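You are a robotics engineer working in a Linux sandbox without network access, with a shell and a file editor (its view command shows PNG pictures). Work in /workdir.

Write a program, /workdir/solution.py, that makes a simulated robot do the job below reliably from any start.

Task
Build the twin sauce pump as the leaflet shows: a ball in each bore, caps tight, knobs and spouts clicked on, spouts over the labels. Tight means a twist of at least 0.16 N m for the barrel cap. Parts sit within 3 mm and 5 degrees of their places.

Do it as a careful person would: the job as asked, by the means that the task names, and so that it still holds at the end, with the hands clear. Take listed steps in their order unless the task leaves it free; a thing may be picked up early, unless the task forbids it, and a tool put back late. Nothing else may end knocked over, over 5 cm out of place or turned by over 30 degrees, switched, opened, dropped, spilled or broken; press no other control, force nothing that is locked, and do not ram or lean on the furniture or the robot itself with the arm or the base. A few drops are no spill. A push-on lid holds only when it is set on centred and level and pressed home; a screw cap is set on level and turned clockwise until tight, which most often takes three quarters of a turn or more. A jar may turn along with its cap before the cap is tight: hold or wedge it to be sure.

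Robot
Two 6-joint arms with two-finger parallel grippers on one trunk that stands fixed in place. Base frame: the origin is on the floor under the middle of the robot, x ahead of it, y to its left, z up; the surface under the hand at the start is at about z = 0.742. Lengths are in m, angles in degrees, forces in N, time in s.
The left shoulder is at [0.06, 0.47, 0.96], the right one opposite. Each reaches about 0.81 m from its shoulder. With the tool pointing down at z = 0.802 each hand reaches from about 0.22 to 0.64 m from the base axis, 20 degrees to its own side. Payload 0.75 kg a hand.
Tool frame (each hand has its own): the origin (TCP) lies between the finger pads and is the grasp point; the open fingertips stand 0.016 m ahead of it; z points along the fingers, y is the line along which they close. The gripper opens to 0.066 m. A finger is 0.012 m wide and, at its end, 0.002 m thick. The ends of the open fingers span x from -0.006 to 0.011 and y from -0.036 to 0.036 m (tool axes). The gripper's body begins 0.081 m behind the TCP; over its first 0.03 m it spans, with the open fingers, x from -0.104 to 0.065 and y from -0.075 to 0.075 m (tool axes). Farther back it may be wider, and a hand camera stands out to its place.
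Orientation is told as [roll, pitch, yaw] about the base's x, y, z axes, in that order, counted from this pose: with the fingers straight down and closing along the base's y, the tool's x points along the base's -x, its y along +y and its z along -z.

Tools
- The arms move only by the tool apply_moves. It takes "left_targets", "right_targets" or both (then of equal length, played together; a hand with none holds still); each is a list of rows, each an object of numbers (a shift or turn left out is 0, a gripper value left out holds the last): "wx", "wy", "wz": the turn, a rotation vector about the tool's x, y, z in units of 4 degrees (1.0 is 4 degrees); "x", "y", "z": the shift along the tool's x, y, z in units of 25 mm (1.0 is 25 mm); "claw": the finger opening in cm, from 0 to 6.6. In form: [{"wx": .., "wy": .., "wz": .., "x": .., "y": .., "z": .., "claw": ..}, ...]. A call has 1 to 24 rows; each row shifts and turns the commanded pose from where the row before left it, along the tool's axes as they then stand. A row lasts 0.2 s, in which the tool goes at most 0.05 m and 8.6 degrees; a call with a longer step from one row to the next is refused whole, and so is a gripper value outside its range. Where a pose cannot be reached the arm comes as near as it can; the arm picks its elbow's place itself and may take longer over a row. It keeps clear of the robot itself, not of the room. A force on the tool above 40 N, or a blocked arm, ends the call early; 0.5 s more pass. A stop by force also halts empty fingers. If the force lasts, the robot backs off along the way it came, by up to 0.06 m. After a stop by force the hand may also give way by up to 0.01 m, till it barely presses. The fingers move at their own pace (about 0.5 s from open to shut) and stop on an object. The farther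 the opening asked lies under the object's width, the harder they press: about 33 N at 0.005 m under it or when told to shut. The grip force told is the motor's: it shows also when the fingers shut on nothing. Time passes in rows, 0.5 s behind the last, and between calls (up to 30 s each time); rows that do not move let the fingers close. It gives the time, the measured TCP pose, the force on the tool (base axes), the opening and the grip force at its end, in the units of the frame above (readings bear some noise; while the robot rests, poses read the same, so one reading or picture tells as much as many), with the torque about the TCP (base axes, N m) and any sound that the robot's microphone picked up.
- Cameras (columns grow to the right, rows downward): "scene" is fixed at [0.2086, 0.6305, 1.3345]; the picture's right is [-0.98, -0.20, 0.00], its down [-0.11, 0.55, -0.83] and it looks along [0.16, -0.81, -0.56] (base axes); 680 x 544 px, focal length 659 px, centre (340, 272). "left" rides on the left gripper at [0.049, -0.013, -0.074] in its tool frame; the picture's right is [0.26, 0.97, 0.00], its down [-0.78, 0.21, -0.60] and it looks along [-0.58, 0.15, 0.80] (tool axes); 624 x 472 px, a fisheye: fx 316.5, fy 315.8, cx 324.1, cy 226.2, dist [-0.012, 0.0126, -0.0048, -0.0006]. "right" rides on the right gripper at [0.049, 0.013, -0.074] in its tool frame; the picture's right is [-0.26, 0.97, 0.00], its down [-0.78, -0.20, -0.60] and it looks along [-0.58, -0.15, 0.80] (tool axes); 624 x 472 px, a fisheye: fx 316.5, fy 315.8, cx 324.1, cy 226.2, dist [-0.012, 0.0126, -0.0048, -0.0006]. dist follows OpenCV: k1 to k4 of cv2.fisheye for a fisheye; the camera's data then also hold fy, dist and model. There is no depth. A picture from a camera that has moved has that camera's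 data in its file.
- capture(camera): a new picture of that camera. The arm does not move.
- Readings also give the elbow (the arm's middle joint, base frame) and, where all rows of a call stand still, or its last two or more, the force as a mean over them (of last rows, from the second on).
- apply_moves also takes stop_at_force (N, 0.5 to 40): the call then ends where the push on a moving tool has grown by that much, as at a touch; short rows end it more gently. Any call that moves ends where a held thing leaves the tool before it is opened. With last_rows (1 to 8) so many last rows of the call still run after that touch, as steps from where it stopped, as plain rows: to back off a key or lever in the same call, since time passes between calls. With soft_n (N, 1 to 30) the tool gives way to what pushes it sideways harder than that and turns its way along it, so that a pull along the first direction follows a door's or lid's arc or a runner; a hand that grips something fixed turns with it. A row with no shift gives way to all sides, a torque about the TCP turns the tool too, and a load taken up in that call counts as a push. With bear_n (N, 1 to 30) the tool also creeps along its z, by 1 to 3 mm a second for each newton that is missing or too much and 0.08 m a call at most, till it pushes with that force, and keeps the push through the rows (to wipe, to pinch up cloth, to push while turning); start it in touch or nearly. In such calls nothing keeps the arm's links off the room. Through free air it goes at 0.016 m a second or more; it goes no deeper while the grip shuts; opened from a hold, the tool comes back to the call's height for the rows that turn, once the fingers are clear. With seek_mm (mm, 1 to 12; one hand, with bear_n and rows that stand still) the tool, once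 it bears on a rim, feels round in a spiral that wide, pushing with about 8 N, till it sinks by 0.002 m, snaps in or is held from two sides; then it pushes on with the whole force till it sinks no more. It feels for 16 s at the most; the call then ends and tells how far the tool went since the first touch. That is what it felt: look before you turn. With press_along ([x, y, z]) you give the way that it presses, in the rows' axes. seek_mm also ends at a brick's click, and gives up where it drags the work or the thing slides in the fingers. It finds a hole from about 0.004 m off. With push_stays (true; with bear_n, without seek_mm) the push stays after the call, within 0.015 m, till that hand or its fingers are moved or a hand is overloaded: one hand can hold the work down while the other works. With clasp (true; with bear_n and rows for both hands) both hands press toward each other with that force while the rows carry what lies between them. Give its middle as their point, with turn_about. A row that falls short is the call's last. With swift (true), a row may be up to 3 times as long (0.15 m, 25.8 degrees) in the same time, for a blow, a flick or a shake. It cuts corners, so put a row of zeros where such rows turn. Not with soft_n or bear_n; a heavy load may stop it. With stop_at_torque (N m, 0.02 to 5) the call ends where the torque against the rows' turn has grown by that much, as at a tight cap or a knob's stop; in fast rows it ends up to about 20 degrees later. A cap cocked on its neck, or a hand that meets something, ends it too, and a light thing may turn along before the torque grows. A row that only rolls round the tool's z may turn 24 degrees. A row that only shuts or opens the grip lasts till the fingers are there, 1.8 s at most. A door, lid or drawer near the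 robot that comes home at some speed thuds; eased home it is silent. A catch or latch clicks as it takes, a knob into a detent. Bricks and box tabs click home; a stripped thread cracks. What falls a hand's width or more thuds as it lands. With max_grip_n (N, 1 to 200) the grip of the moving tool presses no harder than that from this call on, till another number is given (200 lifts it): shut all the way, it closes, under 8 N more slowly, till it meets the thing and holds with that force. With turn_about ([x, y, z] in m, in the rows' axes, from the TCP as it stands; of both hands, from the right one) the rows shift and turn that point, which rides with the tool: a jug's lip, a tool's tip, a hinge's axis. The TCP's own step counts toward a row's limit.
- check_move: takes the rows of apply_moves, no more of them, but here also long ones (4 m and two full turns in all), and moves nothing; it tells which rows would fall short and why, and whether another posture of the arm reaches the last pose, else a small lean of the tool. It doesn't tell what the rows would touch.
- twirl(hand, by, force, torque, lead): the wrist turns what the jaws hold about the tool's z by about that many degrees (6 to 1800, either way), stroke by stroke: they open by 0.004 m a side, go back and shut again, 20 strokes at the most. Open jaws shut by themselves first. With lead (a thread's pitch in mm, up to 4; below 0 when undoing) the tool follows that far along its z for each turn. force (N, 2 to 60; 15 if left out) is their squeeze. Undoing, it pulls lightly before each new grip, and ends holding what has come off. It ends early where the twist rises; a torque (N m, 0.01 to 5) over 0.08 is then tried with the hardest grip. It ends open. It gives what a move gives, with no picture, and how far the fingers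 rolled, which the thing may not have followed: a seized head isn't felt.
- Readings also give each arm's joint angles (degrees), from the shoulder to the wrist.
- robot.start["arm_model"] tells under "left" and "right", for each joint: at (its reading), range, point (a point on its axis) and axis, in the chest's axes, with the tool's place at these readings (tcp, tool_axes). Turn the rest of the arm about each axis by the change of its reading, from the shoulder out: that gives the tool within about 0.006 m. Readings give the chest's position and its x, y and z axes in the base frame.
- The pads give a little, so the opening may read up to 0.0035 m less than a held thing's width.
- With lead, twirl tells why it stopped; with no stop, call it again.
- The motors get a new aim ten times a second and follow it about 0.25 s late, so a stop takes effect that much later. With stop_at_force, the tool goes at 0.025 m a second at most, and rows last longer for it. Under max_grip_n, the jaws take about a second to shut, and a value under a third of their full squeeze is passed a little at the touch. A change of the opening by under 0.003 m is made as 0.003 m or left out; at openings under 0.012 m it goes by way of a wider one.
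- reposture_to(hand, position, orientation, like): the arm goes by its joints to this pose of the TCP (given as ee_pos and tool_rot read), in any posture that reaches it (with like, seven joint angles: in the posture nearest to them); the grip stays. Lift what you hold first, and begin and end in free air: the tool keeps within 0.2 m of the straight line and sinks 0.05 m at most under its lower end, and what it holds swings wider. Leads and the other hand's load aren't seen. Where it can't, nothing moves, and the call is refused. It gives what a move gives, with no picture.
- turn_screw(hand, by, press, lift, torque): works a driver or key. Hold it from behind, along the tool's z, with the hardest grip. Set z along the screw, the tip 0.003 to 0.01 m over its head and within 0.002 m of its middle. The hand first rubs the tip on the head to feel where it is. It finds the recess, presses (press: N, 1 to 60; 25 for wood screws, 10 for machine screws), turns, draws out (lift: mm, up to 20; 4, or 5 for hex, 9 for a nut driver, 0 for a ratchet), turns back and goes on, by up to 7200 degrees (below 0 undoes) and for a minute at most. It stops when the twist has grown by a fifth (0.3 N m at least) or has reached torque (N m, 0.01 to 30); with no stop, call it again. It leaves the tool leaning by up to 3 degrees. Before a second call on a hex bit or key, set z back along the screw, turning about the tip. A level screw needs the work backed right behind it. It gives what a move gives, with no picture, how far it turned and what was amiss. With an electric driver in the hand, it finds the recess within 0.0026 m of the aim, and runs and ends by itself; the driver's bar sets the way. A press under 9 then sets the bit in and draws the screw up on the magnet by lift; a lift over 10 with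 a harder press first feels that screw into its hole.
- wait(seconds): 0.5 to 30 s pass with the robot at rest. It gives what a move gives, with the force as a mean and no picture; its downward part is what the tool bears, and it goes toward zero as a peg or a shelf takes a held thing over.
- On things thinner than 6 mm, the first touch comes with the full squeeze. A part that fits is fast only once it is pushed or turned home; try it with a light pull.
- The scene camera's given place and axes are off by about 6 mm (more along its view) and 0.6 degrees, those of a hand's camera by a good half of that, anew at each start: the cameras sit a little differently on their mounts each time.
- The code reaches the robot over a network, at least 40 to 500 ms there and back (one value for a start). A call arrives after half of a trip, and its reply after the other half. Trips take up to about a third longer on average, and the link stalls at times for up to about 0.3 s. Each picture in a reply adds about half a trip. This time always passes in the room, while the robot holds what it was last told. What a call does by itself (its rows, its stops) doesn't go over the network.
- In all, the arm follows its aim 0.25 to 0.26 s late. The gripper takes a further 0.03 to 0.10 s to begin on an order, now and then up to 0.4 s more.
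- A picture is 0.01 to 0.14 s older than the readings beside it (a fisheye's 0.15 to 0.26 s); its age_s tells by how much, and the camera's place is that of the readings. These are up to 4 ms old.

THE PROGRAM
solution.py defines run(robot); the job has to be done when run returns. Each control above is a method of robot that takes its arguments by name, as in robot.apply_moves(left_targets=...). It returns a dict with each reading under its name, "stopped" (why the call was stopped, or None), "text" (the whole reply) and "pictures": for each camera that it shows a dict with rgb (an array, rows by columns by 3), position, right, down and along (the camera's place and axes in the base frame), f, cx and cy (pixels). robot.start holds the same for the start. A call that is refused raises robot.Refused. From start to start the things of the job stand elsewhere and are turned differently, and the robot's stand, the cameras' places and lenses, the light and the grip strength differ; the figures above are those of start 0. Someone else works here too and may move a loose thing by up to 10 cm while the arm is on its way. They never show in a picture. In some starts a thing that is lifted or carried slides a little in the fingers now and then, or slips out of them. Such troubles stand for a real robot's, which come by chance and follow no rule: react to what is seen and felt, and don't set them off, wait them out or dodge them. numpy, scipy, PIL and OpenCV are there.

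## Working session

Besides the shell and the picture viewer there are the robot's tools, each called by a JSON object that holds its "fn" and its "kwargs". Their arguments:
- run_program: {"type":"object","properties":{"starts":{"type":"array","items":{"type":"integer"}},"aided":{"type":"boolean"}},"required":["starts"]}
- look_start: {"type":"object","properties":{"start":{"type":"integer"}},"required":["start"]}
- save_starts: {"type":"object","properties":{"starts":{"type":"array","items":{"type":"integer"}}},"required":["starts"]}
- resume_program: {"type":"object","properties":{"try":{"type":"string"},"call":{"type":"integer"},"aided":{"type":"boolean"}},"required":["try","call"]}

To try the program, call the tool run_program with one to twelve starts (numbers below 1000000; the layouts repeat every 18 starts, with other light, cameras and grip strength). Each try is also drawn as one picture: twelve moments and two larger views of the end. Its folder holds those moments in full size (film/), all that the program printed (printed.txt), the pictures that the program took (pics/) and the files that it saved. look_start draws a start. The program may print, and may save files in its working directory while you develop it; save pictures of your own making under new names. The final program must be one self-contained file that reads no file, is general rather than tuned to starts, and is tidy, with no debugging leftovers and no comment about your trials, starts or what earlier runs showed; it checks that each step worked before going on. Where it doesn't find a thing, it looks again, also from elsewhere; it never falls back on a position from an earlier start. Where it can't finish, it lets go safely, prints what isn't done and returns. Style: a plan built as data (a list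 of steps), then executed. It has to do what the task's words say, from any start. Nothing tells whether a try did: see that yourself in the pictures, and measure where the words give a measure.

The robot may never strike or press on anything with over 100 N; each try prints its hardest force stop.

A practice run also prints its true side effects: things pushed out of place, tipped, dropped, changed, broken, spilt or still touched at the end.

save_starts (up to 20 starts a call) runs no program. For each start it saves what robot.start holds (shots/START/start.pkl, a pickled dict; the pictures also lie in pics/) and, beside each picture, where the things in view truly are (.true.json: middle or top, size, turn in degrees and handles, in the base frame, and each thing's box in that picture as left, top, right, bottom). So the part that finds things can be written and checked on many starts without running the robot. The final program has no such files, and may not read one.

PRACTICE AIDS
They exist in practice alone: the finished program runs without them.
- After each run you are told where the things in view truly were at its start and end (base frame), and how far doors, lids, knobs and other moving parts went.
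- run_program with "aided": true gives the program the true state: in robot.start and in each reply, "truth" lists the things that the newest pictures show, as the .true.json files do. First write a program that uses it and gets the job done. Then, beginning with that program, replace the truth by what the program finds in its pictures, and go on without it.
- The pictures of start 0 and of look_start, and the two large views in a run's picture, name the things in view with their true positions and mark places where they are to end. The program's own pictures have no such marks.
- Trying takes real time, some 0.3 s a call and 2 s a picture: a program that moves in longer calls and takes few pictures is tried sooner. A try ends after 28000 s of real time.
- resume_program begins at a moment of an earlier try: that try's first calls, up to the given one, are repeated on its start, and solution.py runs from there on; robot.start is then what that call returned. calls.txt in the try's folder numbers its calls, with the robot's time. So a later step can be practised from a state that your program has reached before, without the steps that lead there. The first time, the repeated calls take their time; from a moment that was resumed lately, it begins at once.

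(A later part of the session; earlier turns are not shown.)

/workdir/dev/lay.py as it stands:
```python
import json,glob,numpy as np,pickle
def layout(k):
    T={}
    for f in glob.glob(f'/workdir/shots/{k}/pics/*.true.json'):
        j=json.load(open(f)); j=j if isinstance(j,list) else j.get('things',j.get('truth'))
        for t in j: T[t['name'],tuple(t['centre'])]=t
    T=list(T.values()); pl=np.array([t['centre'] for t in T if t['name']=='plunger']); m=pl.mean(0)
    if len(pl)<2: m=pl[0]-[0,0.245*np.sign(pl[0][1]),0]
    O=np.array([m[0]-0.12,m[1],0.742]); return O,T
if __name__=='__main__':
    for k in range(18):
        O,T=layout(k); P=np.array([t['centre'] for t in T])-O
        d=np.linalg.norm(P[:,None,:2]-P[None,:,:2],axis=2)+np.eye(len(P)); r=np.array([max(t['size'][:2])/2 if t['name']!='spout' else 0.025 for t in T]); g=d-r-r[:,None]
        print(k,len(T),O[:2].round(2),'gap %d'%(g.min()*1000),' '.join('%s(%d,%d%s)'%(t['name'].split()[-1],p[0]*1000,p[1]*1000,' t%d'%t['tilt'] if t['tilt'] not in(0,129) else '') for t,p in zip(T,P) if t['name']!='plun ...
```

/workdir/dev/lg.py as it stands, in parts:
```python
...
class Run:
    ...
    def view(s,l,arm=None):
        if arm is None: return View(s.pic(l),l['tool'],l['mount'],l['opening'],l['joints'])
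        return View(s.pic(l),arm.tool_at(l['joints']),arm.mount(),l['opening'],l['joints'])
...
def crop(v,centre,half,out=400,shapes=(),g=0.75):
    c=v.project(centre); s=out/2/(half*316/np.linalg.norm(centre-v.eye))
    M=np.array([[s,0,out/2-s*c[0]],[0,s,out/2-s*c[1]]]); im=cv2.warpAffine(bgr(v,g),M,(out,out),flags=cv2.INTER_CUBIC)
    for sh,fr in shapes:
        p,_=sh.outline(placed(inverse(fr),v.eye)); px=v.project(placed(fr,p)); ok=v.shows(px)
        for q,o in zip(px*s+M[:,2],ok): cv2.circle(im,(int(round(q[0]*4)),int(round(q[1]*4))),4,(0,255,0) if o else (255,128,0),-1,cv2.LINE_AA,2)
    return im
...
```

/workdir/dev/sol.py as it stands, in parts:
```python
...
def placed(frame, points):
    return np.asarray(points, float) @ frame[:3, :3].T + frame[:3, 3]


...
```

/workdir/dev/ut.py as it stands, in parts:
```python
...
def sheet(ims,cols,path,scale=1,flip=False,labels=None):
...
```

```bash
cd /workdir && cat src/i_builder.py src/j_plan.py
```

```text
# ---------------------------------------------------------------------------------------------
# Building
# ---------------------------------------------------------------------------------------------

HOVER = 26 * MM             # a part waits this far above the place where it first touches
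CARRY = 55 * MM             # a part is lifted this high before it is carried off
RETRY_OFFSETS = np.array([(0, 0, 0), (0, 0, 0), (1.5, 0, 0), (-0.8, 1.3, 0), (-0.8, -1.3, 0)]) * MM
PINCH_FORCES, TOP_FORCES = (8, 12, 16, 20), (12, 17, 22, 26, 30)
SCREW_FORCE = 11
TIGHT_TWIST = 2 * DEG       # the wrist gives way this far at about 0.3 N m


@dataclass(frozen=True)
class Seat:
    """A part's place on the pump, with the heights of its foot there."""
    kind: Kind
    x: float
    y: float
    entries: tuple      # where it has to find a hole or a rod
    rest: float         # where it comes to rest when it is set on
    home: float         # where it is in the end

    def pose(self, height):
        return pose(np.array([self.x, self.y, height]) * MM)


class Builder:
    """Takes the parts, builds them in and checks them."""

    def __init__(self, robot):
        self.station = Station(robot)
        self.arms = self.station.arms
        self.held = None
        self.seated = {}            # the part on each seat
        self.fastened = set()

    # Handling a part

    def grasp(self, arm, part, tool):
        """Comes down round a part from above and shuts the jaws on it."""
        kind = part.kind
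        arm.jaws(gape(kind))
        arm.approach(raised(tool, part.top + 8 * MM - part.place[2]), HOLD, 1.5 * MM)
        if not arm.lower(tool, HOLD, 9 * MM, 10 * MM):
            raise Trouble(f"the fingers do not get down beside the {kind.name}")
        arm.trim(HOLD, 1.2 * MM)
        self.shut(arm, part)

    def shut(self, arm, part):
        arm.jaws(0, part.kind.squeeze)
        if not self.holds(arm, part):
            raise Trouble(f"the jaws miss the {part.kind.name}")
        load = inverse(arm.tool) @ part.pose
        arm.load = pose(-placed(load, part.kind.grip * Z)[1] * Y) @ load

    def holds(self, arm, part):
        return -4 * MM < arm.opening - part.kind.width < 2 * MM

    def take(self, arm, part, grip):
        """Looks at a part and takes it; False if it lies so differently that the grip has to be chosen anew."""
        expected = part.pose
        arm.jaws(gape(part.kind, 15 * MM))
        self.station.go(arm, raised(expected @ grip, part.top + OVER - part.place[2]))
        if not self.station.sight(part, arm.look()):
            self.station.parts.remove(part)
            self.station.seek(part.kind, placed(expected, part.kind.shape.middle))
            return False
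        change = between(expected @ grip, part.pose @ grip)
        if np.linalg.norm(change[:3]) > 6 * MM or np.linalg.norm(change[3:]) > 7 * DEG:
            return False
        self.grasp(arm, part, part.pose @ grip)
        self.held = part
        arm.rise(arm.load[:3, 3], CARRY + part.pose[2, 3])
        return True

    def hover(self, arm, part, goal):
        """Carries the held part to a pose, and measures there how it sits in the fingers and where the pump is."""
        kind = part.kind
        self.station.go(arm, goal @ inverse(arm.load), part)
        view = arm.look()
        if not self.holds(arm, part):
            raise Trouble(f"the {kind.name} has slipped")
        if kind is not BALL:
            frame = arm.tool @ arm.load
            fits = [fit_shape(kind.shape, frame, [view], spread_about(frame, arm.tool @ pose(HOLD), spread), reaches)
                    for spread, reaches in ((spread_of((1.2, 0.3, 0.5), (0.5, 1, 1)), (5, 4, 3, 2, 2)),
                                            (spread_of((3, 0.4, 3), (1, 8, 3)), (16, 12, 8, 6, 4, 3, 2, 2)))]
            fit = fits[1] if fits[1].match > fits[0].match + 0.12 else fits[0]
            if fit.match < 0.35:
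                raise Trouble(f"the {kind.name} sits askew in the fingers")
            arm.load = inverse(arm.tool) @ fit.pose
        lay, part.pose = part.pose, arm.tool @ arm.load
        self.station.track_pump(view)
        part.pose = lay

    def release(self, arm, part, top):
        """Opens the jaws and lifts them clear of what reaches up to the top."""
        arm.jaws(gape(part.kind, 5 * MM))
        self.held = arm.load = None
        arm.rise(HOLD, top + OVER - 8 * MM)

    def put_down(self, arm, part, goal):
        """Puts the held part on the table. One that is still tilted is rolled onto its foot."""
        kind, tilt = part.kind, angle(goal[:3, 2], Z)
        goal = kind.grounded(levelled(goal, kind.grip * Z) if tilt < 15 * DEG else goal)
        self.hover(arm, part, raised(goal, 35 * MM))
        tool, foot = goal @ inverse(arm.load), arm.load[:3, 3]
        arm.approach(raised(tool, 8 * MM), foot, 2 * MM)
        arm.lower(raised(tool, -1 * MM), foot, patience=5 * MM)
        part.pose = arm.tool @ arm.load
        if 15 * DEG < tilt < TIPPING_TILT + 12 * DEG:
            self.roll_up(arm, part)
        part.pose = kind.grounded(part.pose)
        self.release(arm, part, part.top)

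    def roll_up(self, arm, part):
        """Loosens the grip till the part hinges in it, and leads it over its rim onto its foot."""
        up = part.pose[:3, 2]
        hinge = unit(np.cross(up, Z))
        rim = part.pose[:3, 3] + part.kind.width / 2 * np.cross(up, hinge)
        arm.jaws(0, 4)
        start = arm.tool_at(arm.wish)
        reach = placed(arm.tool, HOLD) - rim
        turns = np.linspace(0, part.tilt - 8 * DEG, 10)[1:]
        arm.follow([arm.joints_for(pose(turn(hinge * by) @ reach - reach - MM * Z) @ start) for by in turns], rest=1)
        part.pose = pose(rim) @ spun(hinge * part.tilt) @ pose(-rim) @ part.pose

    def recover(self):
        """After trouble, puts back what the hand still carries and lifts the hand clear."""
        arm, part = self.station.working, self.held
        if arm is None:
            return
        if arm.push.any():
            arm.bear(HOLD, 0)
        if part and arm.opening > 5 * MM:
            arm.rise(arm.load[:3, 3], arm.height(arm.load[:3, 3]) + 0.07)
            tool = part.pose @ inverse(arm.load)
            self.station.go(arm, raised(tool, 40 * MM), part)
            arm.lower(tool, HOLD)
        self.held = arm.load = None
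        arm.jaws(min(arm.opening + 12 * MM, WIDEST))
        arm.rise(HOLD, arm.height(HOLD) + 0.07)

    # Getting a part to the pump

    def loose(self, seat):
        """The loose parts that fit a seat, those on its own side first."""
        parts = [part for part in self.station.parts if part.kind is seat.kind and not part.built]
        return sorted(parts, key=lambda part: -part.place[1] * seat.y)

    def site(self, room, seat):
        part = Part(seat.kind, self.station.pump @ seat.pose(seat.rest))
        return Site.of(room, part, (seat.entries[0] - seat.rest) * MM + HOVER)

    def next_move(self, part, seat):
        """The move that brings a part to its seat or nearer to that, and whether it is the last one."""
        room, kind = self.station.room(part), part.kind
        start, end = Site.finest(room, part, self.arms), self.site(room, seat)
        if part.lying:
            spots = self.station.spots(room, kind, np.hypot(kind.grip, kind.width / 2))
            move, onward = righting(self.arms, start, spots, onward_to(self.arms, end)), onward_to_righting(self.arms)
        else:
            spots = self.station.spots(room, kind, kind.grip)
            move, onward = direct(self.arms, start, end), onward_to(self.arms, end)
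        best = cheapest([move, relay(self.arms, start, spots, onward)]) if move.cost > RELAY_COST + 1.5 else move
        return best, best is move and not part.lying

    def carry_out(self, part, move):
        """Takes the part as the move says; gives the pose that it is to go to, or None."""
        grip = inverse(part.pose) @ move.taking
        if not self.take(move.arm, part, grip):
            return None
        goal = move.setting @ inverse(grip)
        if part.kind is BALL:
            upright = levelled(goal, BALL.grip * Z)
            move.arm.load, goal = move.arm.load @ inverse(goal) @ upright, upright
        return goal

    def fetch(self, seat):
        """Takes a part so that it can go to the seat, by way of the table where that is needed."""
        part = None
        for _ in range(10):
            if not self.loose(seat):
                self.station.seek(seat.kind, self.station.pump[:3, 3])
            for part in sorted(self.loose(seat), key=lambda other: other is not part):
                move, last = self.next_move(part, seat)
                if move.cost < np.inf:
                    break
            else:
                raise Trouble(f"no hand gets at the {seat.kind.name}")
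            goal = self.carry_out(part, move)
            if goal is not None and last:
                return move.arm, part, inverse(self.station.pump) @ goal
            if goal is not None:
                self.put_down(move.arm, part, goal)
        raise Trouble(f"the {seat.kind.name} does not come to hand")

    def insert(self, seat):
        """Fetches a part and lowers it onto its seat; the hand still holds it there."""
        arm, part, on_pump = self.fetch(seat)

        def at(height):
            return raised(self.station.pump @ on_pump, (height - seat.rest) * MM)

        for offset in RETRY_OFFSETS:
            self.hover(arm, part, raised(at(seat.entries[0]), HOVER))
            foot = arm.load[:3, 3]
            first, *later, last = (pose(offset) @ at(height) @ inverse(arm.load)
                                   for height in (*np.add(seat.entries, 3), seat.rest))
            arm.snapped = False
            arm.approach(first, foot)
            for tool in later:
                if arm.lower(tool, foot):
                    arm.trim(foot, 0.7 * MM)
            arm.lower(last, foot)
            if arm.height(foot) < (seat.rest + 3) * MM:
                part.pose, part.built = at(seat.rest), True
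                self.seated[seat], self.held = part, None
                return arm, part
            arm.rise(foot, seat.entries[0] * MM + HOVER)
        raise Trouble(f"the {seat.kind.name} does not go on")

    def column(self, seat):
        """The height of all that stands on a seat's place."""
        return max(seat.entries[0] * MM, self.seated[seat].top)

    # Fastening

    def press(self, arm, seat, point, forces):
        """Presses harder and harder till the part snaps in."""
        for force in forces:
            if not arm.snapped:
                arm.bear(point, force)
        arm.bear(point, 0)
        if arm.snapped:
            self.fastened.add(seat)
            self.seated[seat].pose[2, 3] = seat.home * MM

    def press_on_top(self, seat):
        """Presses a part home with the fingertips, one on each side of its middle."""
        part = self.seated[seat]
        top, opening = (21 * MM, 20 * MM) if part.kind is SPOUT else (part.kind.height, 12 * MM)
        site = Site(self.station.room(part), part.kind, part.pose @ pose((top + 3.5 * MM) * Z), 40 * MM)
        headings = (0, len(HEADINGS) // 2) if part.kind is SPOUT else range(len(HEADINGS))
        move = cheapest(Move(strain(lean) + site.efforts(arm, lean)[k], arm, site.tool(k, lean))
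                        for lean in LEANS[:7] for arm in self.arms for k in headings)
        if move.cost == np.inf:
            raise Trouble(f"no hand gets on top of the {part.kind.name}")
        arm = move.arm
        self.station.go(arm, raised(move.taking, 40 * MM))
        arm.jaws(opening)
        arm.snapped = False
        arm.approach(raised(move.taking, 20 * MM), PAD)
        arm.lower(raised(move.taking, -3 * MM), PAD, 4 * MM, 5 * MM)
        self.press(arm, seat, PAD, TOP_FORCES)
        arm.rise(HOLD, self.column(seat) + OVER)

    def stroke(self, arm, tools):
        """Turns the held cap through these poses under a push; gives the number of steps till it resists, or None."""
        arm.bear(HOLD, SCREW_FORCE)
        idle, level = arm.twist(), arm.tool_at(arm.wish)[2, 3]
        for count, tool in enumerate(tools[1:], 1):
            level = min(level, arm.tool[2, 3])
            arm.follow(arm.line(raised(tool, level - tool[2, 3]), 8 * MM), rest=1)
            if arm.twist() - idle > TIGHT_TWIST:
                return count
        return None

    def tighten(self, seat):
        """Screws a cap down stroke by stroke, till it resists at once in a fresh grip."""
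        station, part = self.station, self.seated[seat]
        arm, lean, indices = longest_stroke(self.arms, Site.of(station.room(part), part, self.column(seat) + 15 * MM - part.place[2]))
        if arm is None:
            raise Trouble(f"no hand can turn the {part.kind.name}")

        def tools():
            site = Site.of(None, Part(part.kind, pose(part.pose[:3, 3]) @ spun(heading * Z)))
            return [site.tool(k, lean) @ pose(HOLD[0] * X) for k in indices]

        heading = np.arctan2(part.pose[1, 0], part.pose[0, 0])
        arm.jaws(gape(part.kind, 8 * MM))
        station.go(arm, raised(tools()[0], self.column(seat) + 15 * MM - part.place[2]))
        turned = 0
        while turned < 1200 * DEG:
            station.track_pump(arm.look())
            self.grasp(arm, part, tools()[0])
            count = self.stroke(arm, tools())
            steps = count or len(indices) - 1
            turned += steps * HEADINGS[1]
            part.pose[2, 3] = max(seat.home * MM, seat.rest * MM - turned / (2 * np.pi) * 3 * MM)
            arm.bear(HOLD, 0)
            arm.jaws(gape(part.kind, 8 * MM))
            arm.load = None
            if count is not None and count <= 2:
                arm.rise(HOLD, self.column(seat) + 20 * MM)
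                self.fastened.add(seat)
                part.pose[2, 3] = seat.home * MM
                return
            back = 4 if count else len(indices)
            arm.follow([arm.joints_for(raised(tool, 18 * MM)) for tool in tools()[steps::-1]], rest=3)
        raise Trouble(f"the {part.kind.name} does not get tight")

    # Checking

    def check(self, seat, height):
        """Makes sure by a picture that the part sits on its seat, at this height."""
        station, part = self.station, self.seated[seat]
        if part.kind is BALL:
            part.pose = station.pump @ seat.pose(height)
            view = station.peer(part.middle, 0.2, 14 * DEG)
            return
        view = station.working.look()
        station.track_pump(view)
        guess = station.pump @ seat.pose(height)
        fit = fit_shape(part.kind.shape, guess, [view], spread_of((1, 1, 2), (1, 1, 3)), (8, 6, 4, 3, 2, 2), station.others(part))
        self.report(seat, guess, fit)

    def report(self, *_):
        pass

    # The steps

    def get_ready(self, seats):
        self.station.survey([seat.kind for seat in seats if seat.kind is not PLUNGER])

    def make_room(self, seats):
        """Brings forward the parts that the pump will hem in once it has grown."""
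        station = self.station
        planned = [Part(seat.kind, station.pump @ seat.pose(seat.home)) for seat in seats]
        for part in [part for part in station.parts if not part.built and part.kind is not PLUNGER]:
            last = max(k for k, seat in enumerate(seats) if seat.kind is part.kind)
            for _ in range(3):
                if part not in station.parts:
                    break
                start = Site.finest(station.room(part), part, self.arms)
                later = station.room(part, *[other for other in station.parts if other.kind is PLUNGER], planned=planned[:last])
                if Site.of(later, part).easiest(self.arms).cost <= start.easiest(self.arms).cost + RELAY_COST:
                    break
                spots = station.spots(station.room(part, planned=planned[:last]), part.kind, part.kind.grip)
                move = relay(self.arms, start, spots, onward_to(self.arms, self.site(later, seats[last])))
                goal = self.carry_out(part, move) if move.cost < np.inf else None
                if goal is not None:
                    self.put_down(move.arm, part, goal)

    def set_on(self, seat):
        if seat not in self.seated:
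            arm, part = self.insert(seat)
            self.release(arm, part, self.column(seat))
        self.check(seat, seat.home)

    def click_on(self, seat):
        if seat not in self.seated:
            arm, part = self.insert(seat)
            self.press(arm, seat, arm.load[:3, 3], PINCH_FORCES)
            self.release(arm, part, self.column(seat))
        if seat not in self.fastened:
            self.check(seat, seat.rest)
            self.press_on_top(seat)
        self.check(seat, seat.home)
        if seat not in self.fastened:
            raise Trouble(f"the {seat.kind.name} does not click")

    def screw_on(self, seat):
        if seat not in self.seated:
            arm, part = self.insert(seat)
            self.release(arm, part, self.column(seat))
            self.check(seat, seat.rest)
        if seat not in self.fastened:
            self.tighten(seat)
        self.check(seat, seat.home)

    def finish(self, _):
        if self.station.working:
            self.station.park(self.station.working)


# ---------------------------------------------------------------------------------------------
# The plan, in the leaflet's order
# ---------------------------------------------------------------------------------------------

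SIDES = {"red": SIDE_Y, "yellow": -SIDE_Y}      # ketchup and mustard
ROD_TOP = 152.0
BALL_SEATS = [Seat(BALL, x, y, (rim + 2,), rim + 2, home) for y in SIDES.values()
              for x, rim, home in ((BARREL_X, BARREL_TOP, 12), (OUTLET_X, OUTLET_TOP, 22))]
SPOUT_SEATS = [Seat(SPOUT, OUTLET_X, y, (OUTLET_TOP,), 40, 38) for y in SIDES.values()]
PLUNGER_SEATS = [Seat(PLUNGER, BARREL_X, y, (BARREL_TOP,), 30, 30) for y in SIDES.values()]
CAP_SEATS = [Seat(CAPS[colour], BARREL_X, y, (ROD_TOP, BARREL_TOP + 2), 80, 74) for colour, y in SIDES.items()]
SPRING_SEATS = [Seat(SPRING, BARREL_X, y, (ROD_TOP,), 91, 91) for y in SIDES.values()]
COLLAR_SEATS = [Seat(COLLARS[colour], BARREL_X, y, (ROD_TOP,), 127, 127) for colour, y in SIDES.items()]
KNOB_SEATS = [Seat(KNOB, BARREL_X, y, (ROD_TOP,), 144, 143) for y in SIDES.values()]
TALL_SEATS = PLUNGER_SEATS + CAP_SEATS + SPRING_SEATS + COLLAR_SEATS + KNOB_SEATS
SEATS = BALL_SEATS + SPOUT_SEATS + TALL_SEATS


def steps_for(verb, action, seats):
    return [(f"{verb} the {seat.kind.name} at x = {seat.x:.0f}, y = {seat.y:.0f} mm", action, seat) for seat in seats]


PLAN = [
    ("find the pump and the parts", Builder.get_ready, SEATS),
    *steps_for("put in", Builder.set_on, BALL_SEATS),
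    *steps_for("click on", Builder.click_on, SPOUT_SEATS),
    ("bring forward the parts behind the pump", Builder.make_room, TALL_SEATS),
    *steps_for("put in", Builder.set_on, PLUNGER_SEATS),
    *steps_for("screw on", Builder.screw_on, CAP_SEATS),
    *steps_for("put on", Builder.set_on, SPRING_SEATS + COLLAR_SEATS),
    *steps_for("click on", Builder.click_on, KNOB_SEATS),
    ("take the hands away", Builder.finish, SEATS),
]
ATTEMPTS = 4


def carry_through(robot, builder, step):
    """Does a step, anew after trouble; tells whether it worked."""
    text, action, subject = step
    for _ in range(ATTEMPTS):
        try:
            action(builder, subject)
            return True
        except (Trouble, robot.Refused) as trouble:
            print(f"Trouble with '{text}': {trouble}")
        try:
            builder.recover()
        except (Trouble, robot.Refused) as trouble:
            print(f"Trouble in backing off: {trouble}")
    return False


def run(robot):
    builder = Builder(robot)
    for number, step in enumerate(PLAN):
        if not carry_through(robot, builder, step):
            carry_through(robot, builder, PLAN[-1])
            print("Not done:", "; ".join(text for text, _, _ in PLAN[number:-1]))
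            return
    print("The pump is built.")
```

```bash
cd /workdir && cat dev/hook.py build.py dev/ed.py dev/lg.py dev/s2.py dev/s3.py dev/s4.py dev/v3.py dev/pf.py
```

```text
# ======================= dev only =======================
import pickle, time, base64, zlib, copy, functools, traceback
np.set_printoptions(precision=1, suppress=True, linewidth=200)
LOG=dict(calls=[],looks=[],notes=[],snaps=[],fits=[],first=0)
SNAP=None; STOP=None; STACK=[]; STEP=[0]; B=[None]
def ncall(): return LOG['first']+len(LOG['calls'])
class Rec:
    def __init__(s,r):
        s.r=r; s.start=r.start; s.Refused=r.Refused; s.shots=0
        if SNAP:
            s.snap=pickle.loads(zlib.decompress(base64.b64decode(SNAP))); s.start=s.snap['start']; LOG['first']=s.snap['call']
        LOG['start']={**s.start,'pictures':{h:{k:v for k,v in p.items() if k!='rgb'} for h,p in s.start['pictures'].items()}}
    def __getattr__(s,n):
        f=getattr(s.r,n)
        def g(**kw):
            out=f(**kw)
            d={k:v for k,v in out.items() if k not in('pictures','text') and (k!='truth' or n=='capture')}; d['stack']=(STEP[0],*STACK)
            if out['stopped'] or out.get('heard'): d['text']=out['text']
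            if out.get('heard') and out['heard']!='snap': print('   HEARD',ncall()+1,out['heard'],STACK)
            if n=='capture':
                s.shots+=1; d['cam']={k:v for k,v in out['pictures'][kw['camera']].items() if k!='rgb'}; d['shot']=s.shots
            LOG['calls'].append((n,kw,d)); return out
        return g
_look=Arm.look
def _logged(self):
    v=_look(self); st=B[0].station
    LOG['looks'].append(dict(tag='cal' if 'calibrate' in STACK else STACK[-1],stack=(STEP[0],*STACK),hand=self.name,call=ncall(),shot=self.robot.shots,joints=self.joints.copy(),tool=v.tool.copy(),mount=self.mount(),opening=self.opening,cam=LOG['calls'][-1][2]['cam'],
        load=None if self.load is None else self.load.copy(),truth=LOG['calls'][-1][2].get('truth'),pump=st.pump.copy(),parts=[(p.kind.name,p.pose.copy(),p.built) for p in st.parts],held=st.parts.index(B[0].held) if B[0].held in st.parts else None))
    v.shot=self.robot.shots
    return v
Arm.look=_logged
def note(*a,**k): LOG['notes'].append((ncall(),a,k))
def traced(cls,name):
    f=getattr(cls,name)
    @functools.wraps(f)
    def g(*a,**k):
        STACK.append(name)
        try: return f(*a,**k)
        finally: STACK.pop()
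    setattr(cls,name,g)
for cls in (Builder,Station):
    for name,f in list(vars(cls).items()):
        if callable(f) and not isinstance(f,(staticmethod,classmethod)) and name[0]!='_' and name not in('room','others','loose','site','column'): traced(cls,name)
for name in('rise','lower','approach','trim','bear','jaws'): traced(Arm,name)
PLAN=[(t,getattr(Builder,a.__name__),s) for t,a,s in PLAN]
KINDS_={k.name:k for k in [BALL,SPOUT,PLUNGER,SPRING,KNOB,*CAPS.values(),*COLLARS.values()]}
_fs=fit_shape
def fit_shape(shape,guess,views,*a,**k):
    f=_fs(shape,guess,views,*a,**k)
    LOG['fits'].append(dict(stack=(STEP[0],*STACK),name=next((n.split()[-1] for n,q in KINDS_.items() if q.shape is shape),'pump'),shot=getattr(views[0],'shot',None),guess=guess.copy(),pose=f.pose.copy(),match=f.match,count=f.count))
    return f
def state(b):
    st=b.station; skip=('robot','reply','first_picture','sightings','fingers')
    def conv(v):
        if isinstance(v,Part): return ('P',st.parts.index(v)) if v in st.parts else None
        if isinstance(v,Seat): return ('S',SEATS.index(v))
        if isinstance(v,Arm): return ('A',st.arms.index(v))
        if isinstance(v,dict): return {conv(k):conv(x) for k,x in v.items()}
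        if isinstance(v,set): return {conv(x) for x in v}
        if isinstance(v,list): return [conv(x) for x in v]
        return copy.deepcopy(v)
    return dict(label=STEP[0],call=ncall(),start=LOG['start'],arms=[{k:copy.deepcopy(v) for k,v in vars(a).items() if k not in skip} for a in st.arms],
        parts=[{**copy.deepcopy({k:v for k,v in vars(p).items() if k!='kind'}),'kind':p.kind.name} for p in st.parts],
        station={k:conv(v) for k,v in vars(st).items() if k not in('arms','parts')},builder={k:conv(v) for k,v in vars(b).items() if k not in('arms','station')})
def restore(b,d):
    st=b.station
    for a,s in zip(st.arms,d['arms']): vars(a).update(s); a.sightings=[None]*9
    st.parts=[Part(**{**p,'kind':KINDS_[p['kind']]}) for p in d['parts']]
    def conv(v):
        if isinstance(v,tuple) and len(v)==2 and isinstance(v[0],str) and v[0] in'PSA': return {'P':st.parts,'S':SEATS,'A':st.arms}[v[0]][v[1]]
        if isinstance(v,dict): return {conv(k):conv(x) for k,x in v.items()}
        if isinstance(v,set): return {conv(x) for x in v}
        if isinstance(v,list): return [conv(x) for x in v]
        return v
    vars(st).update({k:conv(v) for k,v in d['station'].items()}); vars(b).update({k:conv(v) for k,v in d['builder'].items()})
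_B=Builder
def Builder(robot):
    b=B[0]=_B(robot)
    if SNAP: restore(b,robot.snap)
    return b
_ct=carry_through
def carry_through(robot,builder,step):
    k=STEP[0]=PLAN.index(step)
    if (SNAP and k<robot.snap['label']) or (STOP and k>=STOP): return True
    if k: LOG['snaps'].append(state(builder))
    ok=_ct(robot,builder,step)
    if k==0: [note('errors',a.name,a.errors.copy()) for a in builder.arms]
    return ok
_rec=_B.recover
def _recover(self,*a):
    print('   at step',STEP[0],'call',ncall(),'shot',self.arms[0].robot.shots,LOG['calls'][-1][2]['stack'][1:]); return _rec(self,*a)
_B.recover=_recover
_run=run
def run(robot):
    robot=Rec(robot); t0=time.time()
    try: _run(robot)
    finally:
        print('calls',ncall(),'pics',robot.shots,'t %.0f'%LOG['calls'][-1][2].get('time_s',0),'cpu %.0f'%time.process_time(),'real %.0f'%(time.time()-t0))
        pickle.dump(LOG,open('log.pkl','wb'))
import sys,glob,pickle,base64,zlib
parts=[open(f).read() for f in sorted(glob.glob('/workdir/src/*.py'))]
open('/workdir/dev/sol.py','w').write(''.join(parts))
extra=[]
for a in sys.argv[1:]:
    if '@' in a:
        run,label=a.split('@'); L=pickle.load(open(glob.glob(f'/workdir/runs/{run}*/log.pkl')[0],'rb'))
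        d=[s for s in L['snaps'] if str(s['label'])==label][-1]; print('resume',glob.glob(f'/workdir/runs/{run}*')[0].split('/')[-1],'call',d['call'])
        extra.append('SNAP=%r\n'%base64.b64encode(zlib.compress(pickle.dumps(d))).decode())
    else: extra.append(open('/workdir/dev/'+a).read())
open('/workdir/solution.py','w').write(''.join(parts+extra))
def edit(p,*pairs):
    p='/workdir/'+p; s=open(p).read()
    for a,b in zip(pairs[::2],pairs[1::2]):
        assert s.count(a)==1,(s.count(a),a)
        s=s.replace(a,b)
    open(p,'w').write(s)
def between(p,a,b,new):
    p='/workdir/'+p; s=open(p).read(); assert s.count(a)==1,(s.count(a),a); i=s.index(a); j=s.index(b,i+1) if b else len(s)
    open(p,'w').write(s[:i]+new+s[j:])
from sol import *
import pickle,glob,ut,time
np.set_printoptions(precision=1,suppress=True,linewidth=220)
class FR: pass
class Run:
    def __init__(s,name):
        s.dir=sorted(glob.glob(f'/workdir/runs/{name}*' if name[-1]!='/' else f'/workdir/runs/{name[:-1]}'))[0]; s.L=pickle.load(open(s.dir+'/log.pkl','rb'))
        s.files=sorted([f for f in glob.glob(s.dir+'/pics/*.png')],key=lambda f:int(f.split('/')[-1].split('_')[0]))
        s.files=s.files[len(s.files)-sum(c[0]=='capture' for c in s.L['calls']):]
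        s.looks=s.L['looks']; s.calls=s.L['calls']; s.notes=s.L['notes']
    def arm(s,h):
        r=FR(); r.start=s.L.get('start0',s.L['start']); a=Arm(r,h)
        for n,x,k in s.notes:
            if x[0]=='errors' and x[1]==h: a.errors=x[2]
        return a
    def pic(s,l): return {**l['cam'],'rgb':cv2.imread(s.files[l['shot']-1])[:,:,::-1].copy()}
    def view(s,l,arm=None):
        if arm is None: return View(s.pic(l),l['tool'],l['mount'],l['opening'],l['joints'])
        return View(s.pic(l),arm.tool_at(l['joints']),arm.mount(),l['opening'],l['joints'])
def bgr(v,g=0.75): return np.ascontiguousarray((255*(v.rgb[:,:,::-1]/255.)**g).astype(np.uint8))
def crop(v,centre,half,out=400,shapes=(),g=0.75):
    c=v.project(centre); s=out/2/(half*316/np.linalg.norm(centre-v.eye))
    M=np.array([[s,0,out/2-s*c[0]],[0,s,out/2-s*c[1]]]); im=cv2.warpAffine(bgr(v,g),M,(out,out),flags=cv2.INTER_CUBIC)
    for sh,fr in shapes:
        p,_=sh.outline(placed(inverse(fr),v.eye)); px=v.project(placed(fr,p)); ok=v.shows(px)
        for q,o in zip(px*s+M[:,2],ok): cv2.circle(im,(int(round(q[0]*4)),int(round(q[1]*4))),4,(0,255,0) if o else (255,128,0),-1,cv2.LINE_AA,2)
    return im
def rows_to(frame,rows):
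    out=[]
    for r in rows:
        frame=frame@nudge(np.array([r.get(k,0)*0.025 for k in 'xyz']+[r.get(k,0)*4*DEG for k in('wx','wy','wz')])); out.append(frame)
    return out
def trace(R,h):
    a=R.arm(h); aim=a.aim; out=[]
    for i,(n,kw,d) in enumerate(R.calls):
        if h+'_targets' in kw:
            fr=rows_to(aim,kw[h+'_targets']); aim=fr[-1]; a.note(d)
            out.append((i,a.solve(aim),a.joints.copy(),d,len(fr)))
            if d['stopped']: aim=a.read
    return out
def arms007(name):
    R=Run(name); E=pickle.load(open('/workdir/dev/E007.pkl','rb')); A={}
    for h in('left','right'): A[h]=R.arm(h); A[h].errors=E[name,h]
    return R,A
def groups(name,tag):
    R,A=arms007(name); G={}
    for l in R.looks:
        if l['tag']==tag: G.setdefault(tuple(l['truth'][1]),(l['truth'][0],[]))[1].append(R.view(l,A[l['hand']]))
    return [(np.array(c),t,vs) for c,(t,vs) in G.items()]
def mosaic(vs,z=0,xr=(-0.3,0.32),yr=(-0.42,0.42),res=0.001,grid=0.05):
    xs=np.arange(xr[1],xr[0],-res); ys=np.arange(yr[1],yr[0],-res); P=np.stack(np.meshgrid(xs,ys,[z],indexing='ij'),-1)[:,:,0]
    best=np.zeros(P.shape[:2]); im=np.zeros(P.shape,np.uint8)
    for v in vs:
        px=v.project(P); d=np.linalg.norm(P-v.eye,axis=2); q=v.shows(px)*(v.eye[2]/d)**3/d
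        c=cv2.remap(bgr(v),px[...,0].astype(np.float32),px[...,1].astype(np.float32),cv2.INTER_CUBIC); im[q>best]=c[q>best]; best=np.maximum(best,q)
    for x in np.arange(np.ceil(xr[0]/grid)*grid,xr[1],grid):
        for y in np.arange(np.ceil(yr[0]/grid)*grid,yr[1],grid): cv2.drawMarker(im,(int(round((yr[1]-y)/res)),int(round((xr[1]-x)/res))),(0,255,0),0,5)
        cv2.putText(im,'%d'%round(x*1000),(0,int((xr[1]-x)/res)),0,0.4,(0,255,0),1)
    for y in np.arange(np.ceil(yr[0]/grid)*grid,yr[1],grid): cv2.putText(im,'%d'%round(y*1000),(int((yr[1]-y)/res)-12,im.shape[0]-4),0,0.4,(0,255,0),1)
    return im
KINDS_={k.name:k for k in [BALL,SPOUT,PLUNGER,SPRING,KNOB,*CAPS.values(),*COLLARS.values()]}
def station(R,label):
    d=[s for s in R.L['snaps'] if str(s['label'])==str(label)][-1]; r=FR(); r.start=d['start']; st=Station(r)
    for a,s in zip(st.arms,d['arms']): vars(a).update(s); a.sightings=[None]*9
    st.leaflet=d['leaflet']; st.parts=[Part(**{**p,'kind':KINDS_[p['kind']]}) for p in d['parts']]; return st
import lay
SURVEYS={**{k:'010_start%d'%k for k in(0,3,5)},**{k:'027_start%d'%k for k in(1,2,4,6,7,8,9,12,13,14,15,16)}}
def survey(k):
    name=SURVEYS[k]; R=Run(name+'/'); A={h:R.arm(h) for h in('left','right')}
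    vs=[R.view(l,A[l['hand']]) for l in R.looks if l['tag']=='cal']; O,T=lay.layout(k)
    return R,A,vs,[(t['name'],np.array(t['centre'])-O,t) for t in T]
# fits per look, with truth
from lg import *
import sys
R=Run(sys.argv[1]+'/'); k=int(sys.argv[1].split('start')[1])%18; O,_=lay.layout(k); steps=[int(a) for a in sys.argv[2:]]
def yaw(P): return np.arctan2(P[1,0],P[0,0])/DEG
for l in R.looks:
    if l['tag']=='cal' or (steps and l['stack'][0] not in steps): continue
    out=[]
    F=[f for f in R.L['fits'] if f['shot']==l['shot']]
    for nm in dict.fromkeys(f['name'] for f in F):
        fs=[f for f in F if f['name']==nm]; f=max(fs,key=lambda f:f['match']); P=f['pose']
        if nm=='pump': out.append('pump m%.2f n%d %s y%.1f'%(f['match'],f['count'],P[:3,3]/MM,yaw(P))); continue
        sh=[q for n,q in KINDS_.items() if n.split()[-1]==nm][0].shape; mid=placed(P,sh.middle)
        T=[t for t in (l['truth'] or []) if t['name'].split()[-1]==nm]; s=''
        if T:
            t=min(T,key=lambda t:np.linalg.norm(np.array(t['centre'])-O-mid)); s=' err %s'%((mid-np.array(t['centre'])+O)/MM)+' true tilt %s'%t.get('tilt')+(' turn %s'%(t.get('turn',t.get('yaw'))) if nm=='spout' else '')
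        d=between(f['guess'],P)
        out.append('%s m%s n%d at %s tilt %.1f%s d(%.1f,%.1f)%s'%(nm,'/'.join('%.2f'%f['match'] for f in fs),f['count'],P[:3,3]/MM,angle(P[:3,2],Z)/DEG,' yaw %.0f'%yaw(P) if nm=='spout' else '',np.linalg.norm(d[:3])/MM,np.linalg.norm(d[3:])/DEG,s))
    print(l['shot'],'c%d'%l['call'],l['hand'][0],l['stack'][0],l['tag'],' | '.join(out))
# per-call trace: python3 s3.py run a b
from lg import *
import sys
R=Run(sys.argv[1]+'/'); a,b=map(int,sys.argv[2:4]); first=R.L['first']
def arm(h):
    r=FR(); r.start=R.L['start']; A=Arm(r,h); A.errors=R.L['snaps'][-1]['arms'][h=='right']['errors']
    if first: A.aim=R.L['snaps'][0]['arms'][h=='right']['aim']
    return A
A={h:arm(h) for h in('left','right')}; load={}
for i,(n,kw,d) in enumerate(R.calls):
    c=first+i+1
    for l in R.looks:
        if l['call']==c: load[l['hand']]=l['load']
    for h in A:
        if h+'_targets' in kw:
            q=A[h]; q.aim=rows_to(q.aim,kw[h+'_targets'])[-1]; q.note(d); J=q.solve(q.aim); T=q.tool; C=q.tool_at(J)
            if d['stopped']: q.aim=q.read
            if a<=c<=b: print(c,h[0],'.'.join(d['stack'][-2:]),'r%d'%len(kw[h+'_targets']),'hold',placed(T,HOLD)/MM,'cmd-',(placed(C,HOLD)-placed(T,HOLD))/MM,'dq',(J-q.joints)/DEG,'op %.1f'%(q.opening/MM),'F',np.array(d[h+'_ft_force']).round().astype(int),d.get('heard') or '',(d['stopped'] or '')[:60],('q',q.joints/DEG) if len(sys.argv)>4 else '')
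# foot path during insertions: python3 s4.py run steps...
from lg import *
import sys
def paths(name,steps):
    R=Run(name+'/'); first=R.L['first']; A={}
    for h in('left','right'):
        r=FR(); r.start=R.L['start']; A[h]=Arm(r,h); A[h].errors=R.L['snaps'][-1]['arms'][h=='right']['errors']
    seats=[s for _,_,s in PLAN]
    for l in R.looks:
        if l['stack'][0] not in steps or l['stack'][-2:]!=('insert','hover'): continue
        F=[f for f in R.L['fits'] if f['shot']==l['shot']]; pf=[f for f in F if f['name']=='pump'][-1]; fs=[f for f in F if f['name']!='pump']
        f=fs[1] if fs[1]['match']>fs[0]['match']+0.12 else fs[0]; load=inverse(l['tool'])@f['pose']; seat=seats[l['stack'][0]]; P=levelled(pf['pose']); P[2,3]=0; S=P@seat.pose(0); a=A[l['hand']]; o=[]
        for n,kw,d in R.calls[l['call']-first:]:
            if n=='capture' or 'insert' not in d['stack'] or d['stack'][-1] in('rise','go'): break
            a.note(d); p=inverse(S)@a.tool@load; o.append('%s(%.1f,%.1f,%.1f)'%('t' if d['stack'][-1]=='trim' else '',*(p[:3,3]/MM)))
        print(name,l['shot'],l['hand'],f['name'],'y-axis',l['tool'][:2,1].round(1),'lean %.0f'%(angle(l['tool'][:3,2],-Z)/DEG),' '.join(o[2:]))
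if __name__=='__main__':
    for n in sys.argv[1].split(','): paths(n,[int(a) for a in sys.argv[2:]])
# crops of looks with the best fit: python3 v3.py out-size half run:shot[:name] ...
from lg import *
import sys
ims=[];lab=[];size=int(sys.argv[1]); half=float(sys.argv[2])*MM; RR={}
for a in sys.argv[3:]:
    n,s,*o=a.split(':'); R=RR.setdefault(n,None) or Run(n+'/'); RR[n]=R; l=[l for l in R.looks if l['shot']==int(s)][0]; v=R.view(l)
    F=[f for f in R.L['fits'] if f['shot']==l['shot'] and f['name']!='pump']
    if F:
        f=max(F,key=lambda f:f['match']); sh=[q for k,q in KINDS_.items() if k.split()[-1]==f['name']][0].shape
        c=placed(f['pose'],sh.middle if len(o)<2 else float(o[1])*MM*Z); ims.append(crop(v,c,half,size,[(sh,f['pose'])] if not o or o[0]!='0' else []))
    else: ims.append(crop(v,np.array([float(x) for x in o])*MM if o else placed(l['tool'],HOLD),half,size))
    lab.append(a[4:])
ut.sheet(ims,max(1,min(len(ims),1800//size)),'/workdir/tmp/a.png',labels=lab)
from lg import *
from scipy.spatial import cKDTree
def param_fit(build,P,free,cases,spread,reaches=(6,4,3,2,2),wob=spread_of(0.3,0.1)):
    """cases: list of [pose, views]; per view a small wobble."""
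    P=dict(P); W=[[pose() for v in c[1]] for c in cases]
    for reach in reaches:
        sh=build(P,1.5); dense=[build({**P,k:P[k]+0.2},0.25) for k in free]; d0=build(P,0.25)
        nv=sum(len(c[1]) for c in cases); n=len(free)+6*len(cases)+6*nv; A=[];b=[];w=[];iv=0
        for ic,(fr,vs) in enumerate(cases):
            for j,v in enumerate(vs):
                f=fr@W[ic][j]; pts,tg=visible_outline(sh,f,v,())
                if len(pts):
                    off,tr,sl=edge_errors(v,f,pts,tg,reach)
                    px=v.project(placed(f,pts)); nr=unit(v.project(placed(f,pts+1e-5*tg))-px)[:,::-1]*[-1,1]
                    eye=placed(inverse(f),v.eye); rows=np.zeros((len(pts),n))
                    def near(s):
                        q,_=s.outline(eye); _,i=cKDTree(q).query(pts); return ((v.project(placed(f,q[i]))-px)*nr).sum(1)
                    z=near(d0)
                    for k,s in enumerate(dense): rows[:,k]=np.clip((near(s)-z)/0.2,-5,5)
                    o=len(free); rows[:,o+6*ic:o+6*ic+6]=sl; o+=6*len(cases)+6*iv; rows[:,o:o+6]=sl
                    A.append(rows);b.append(off);w.append(tr)
                iv+=1
        A=np.vstack(A);b=np.concatenate(b);w=np.concatenate(w)
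        pr=np.r_[[1/2.**2]*len(free),np.tile(1/spread**2,len(cases)),np.tile(1/wob**2,nv)]
        dr=np.r_[np.zeros(len(free)+6*len(cases)),np.concatenate([between(pose(),x) for ww in W for x in ww])]
        x=np.zeros(n); sc=max(reach/5,.45)
        for wd in(3,2,1,1):
            ww=w/(1+((b-A@x)/(sc*wd))**2)/(2*sc)**2; H=np.diag(pr)+A.T@(ww[:,None]*A); x=np.linalg.solve(H,A.T@(ww*b)-pr*dr)
        for k,key in enumerate(free): P[key]+=x[k]
        o=len(free); iv=0
        for ic,c in enumerate(cases):
            c[0]=c[0]@nudge(x[o+6*ic:o+6*ic+6])
            for j in range(len(c[1])): q=o+6*len(cases)+6*iv; W[ic][j]=W[ic][j]@nudge(x[q:q+6]); iv+=1
    sd=np.sqrt(np.diag(np.linalg.inv(H)))
    print(' '.join('%s=%.2f(%.2f)'%(k,P[k],s) for k,s in zip(free,sd)),'match %.2f'%np.mean((np.abs(b-A@x)<0.8)&(w>0.1)))
    return P,W
RUNS=('007_start0','007_start5','007_start9')
def allgroups(tag,n=3): return [g for name in RUNS for g in groups(name,tag) if len(g[2])>=n]
```

```bash
cd /workdir && cp -r src tmp/src_ctx6 && cd dev && python3 s2.py 029_start1 8 9 && python3 s2.py 029_start9 8 9
```

```text
57 c348 l 8 take plunger m0.55/0.48 n176 at [119.1 245.1  12.2] tilt 0.7 d(1.0,0.7) err [-0.5 -0.5 -0.3] true tilt 0
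58 c368 l 8 hover plunger m0.59/0.64 n121 at [ 26.4  54.7 107.9] tilt 2.4 d(2.0,1.9) err [-2.1  1.7  2.3] true tilt 2 | pump m0.88 n350 [-0.  -0.2 -0.2] y-0.1
59 c390 l 8 check pump m0.86 n356 [-0.   0.1  0. ] y-0.0 | plunger m0.53 n175 at [23.3 50.  31.4] tilt 0.5 d(2.2,0.5) err [-1.4  0.5  0.9] true tilt 0
60 c394 r 9 take plunger m0.59/0.53 n176 at [ 119.5 -245.5   12.6] tilt 0.4 d(0.9,0.4) err [-0.5 -0.1  0.1] true tilt 0
61 c415 r 9 hover plunger m0.55/0.69 n135 at [ 26.2 -55.4 110.4] tilt 2.4 d(2.1,2.5) err [-1.3 -2.2  1.9] true tilt 2 | pump m0.89 n344 [0.  0.4 0.2] y0.1
62 c444 r 9 hover plunger m0.66/0.65 n134 at [ 25.  -50.2 112.6] tilt 0.5 d(0.6,0.4) err [-1.  -1.7  2.1] true tilt 2 | pump m0.90 n346 [0.3 0.6 0.2] y0.0
63 c468 r 9 hover plunger m0.60/0.63 n134 at [ 25.3 -50.8 111.8] tilt 1.7 d(2.7,1.6) err [-1.6 -2.4  2.3] true tilt 4 | pump m0.92 n346 [0.1 0.4 0.3] y-0.0
64 c493 r 9 hover plunger m0.62/0.54 n136 at [ 25.8 -49.8 111.8] tilt 0.6 d(0.9,0.9) err [-0.8 -1.3  1.3] true tilt 3 | pump m0.90 n346 [-0.  -0.   0.2] y-0.0
65 c518 r 9 check pump m0.92 n342 [ 0.1 -0.   0.2] y0.1 | plunger m0.49 n177 at [ 23.8 -50.   31.3] tilt 0.7 d(1.9,0.7) err [-0.7 -0.5  0.8] true tilt 0
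58 c364 l 8 take plunger m0.57/0.57 n175 at [119.  244.8  13. ] tilt 0.6 d(1.4,0.6) err [-0.4 -0.6  0.5] true tilt 0
59 c382 l 8 hover plunger m0.56/0.80 n123 at [ 22.6  51.4 113.4] tilt 2.3 d(3.0,2.5) err [-2.8  1.6  3.8] true tilt 1 | pump m0.92 n367 [-0.7  0.1 -0.1] y-0.5
60 c412 l 8 hover plunger m0.75/0.81 n122 at [ 24.2  51.2 111.1] tilt 0.3 d(2.9,0.3) err [-2.5  1.5  5.6] true tilt 2 | pump m0.91 n361 [-0.4 -0.1  0. ] y-0.5
61 c435 l 8 hover plunger m0.71/0.78 n123 at [ 23.4  51.2 114.6] tilt 0.6 d(4.5,0.8) err [-3.6  2.6  5.1] true tilt 3 | pump m0.91 n365 [-0.3  0.  -0.1] y-0.5
62 c468 l 8 hover plunger m0.39/0.48 n126 at [ 16.   54.2 111.5] tilt 1.9 d(2.0,0.3) err [ -3.1   1.8 -39. ] true tilt 1 | pump m0.94 n355 [-0.5  0.2  0.1] y-0.5
63 c490 l 8 check pump m0.91 n361 [-0.2  0.1 -0.1] y-0.5 | plunger m0.54 n175 at [23.9 50.8 32.8] tilt 0.3 d(3.2,0.3) err [-1.   1.   2.3] true tilt 0
64 c494 r 9 take plunger m0.58/0.54 n169 at [ 119.7 -244.8   12.6] tilt 0.5 d(0.7,0.5) err [-0.9  0.1  0.1] true tilt 0
65 c511 r 9 hover plunger m0.53/0.53 n146 at [ 25.8 -47.2 111. ] tilt 2.9 d(2.7,3.1) err [-0.7 -0.9  0.4] true tilt 1 | pump m0.87 n271 [-0.5  0.7  0.1] y-0.5
66 c528 r 9 hover plunger m0.56/0.54 n147 at [ 25.9 -48.7 107.7] tilt 0.9 d(2.2,0.9) err [ 0.  -0.  -0.8] true tilt 2 | pump m0.90 n274 [-0.6  0.7  0.1] y-0.5
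67 c553 r 9 check pump m0.88 n315 [-0.8  0.3 -0. ] y-0.4 | plunger m0.53 n173 at [ 24.4 -49.7  29.9] tilt 0.4 d(0.5,0.4) err [ 0.4 -0.2 -0.6] true tilt 0
```

View /workdir/start0/pics/000_scene.png

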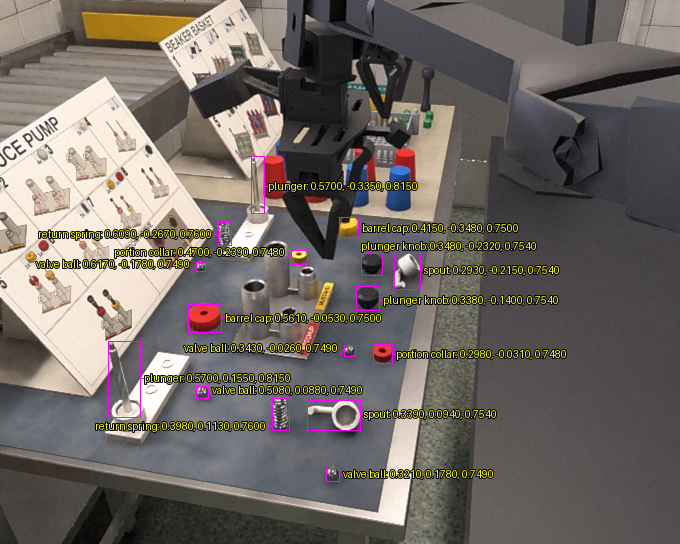

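```bash
cd /workdir/dev && cat > t50.py <<'E'
from lg import *
import sys
ims=[];lab=[]
for n,s in (('029_start1',57),('029_start1',58),('029_start1',61),('029_start9',59),('029_start9',65),('029_start1',59)):
    R=Run(n+'/'); l=[l for l in R.looks if l['shot']==s][0]; v=R.view(l)
    f=max([f for f in R.L['fits'] if f['shot']==s and f['name']=='plunger'],key=lambda f:f['match'])
    ims.append(crop(v,placed(f['pose'],[0,0,0.05]),0.075,560,[],g=1.0)); lab.append('%s %d'%(n,s))
    print([t for t in l['truth'] if t['name']=='plunger'][:1])
ut.sheet(ims,3,'/workdir/tmp/a.png',labels=lab)
E
python3 t50.py
```

```text
[{'name': 'plunger', 'centre': [0.52, 0.255, 0.815], 'size': [0.025, 0.025, 0.122], 'yaw': 90.0, 'tilt': 0, 'foot_top_z': [0.754, 0.876]}]
[{'name': 'plunger', 'centre': [0.426, 0.063, 0.908], 'size': [0.025, 0.025, 0.122], 'yaw': 60.0, 'tilt': 2, 'foot_top_z': [0.847, 0.97]}]
[{'name': 'plunger', 'centre': [0.425, 0.06, 0.833], 'size': [0.025, 0.025, 0.122], 'yaw': 60.0, 'tilt': 0, 'foot_top_z': [0.772, 0.894]}]
[{'name': 'plunger', 'centre': [0.423, 0.16, 0.912], 'size': [0.025, 0.025, 0.122], 'yaw': 60.0, 'tilt': 1, 'foot_top_z': [0.851, 0.973]}]
[{'name': 'plunger', 'centre': [0.425, 0.16, 0.833], 'size': [0.025, 0.025, 0.122], 'yaw': 61.0, 'tilt': 0, 'foot_top_z': [0.772, 0.894]}]
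[{'name': 'plunger', 'centre': [0.425, 0.06, 0.833], 'size': [0.025, 0.025, 0.122], 'yaw': 60.0, 'tilt': 0, 'foot_top_z': [0.772, 0.894]}]
```

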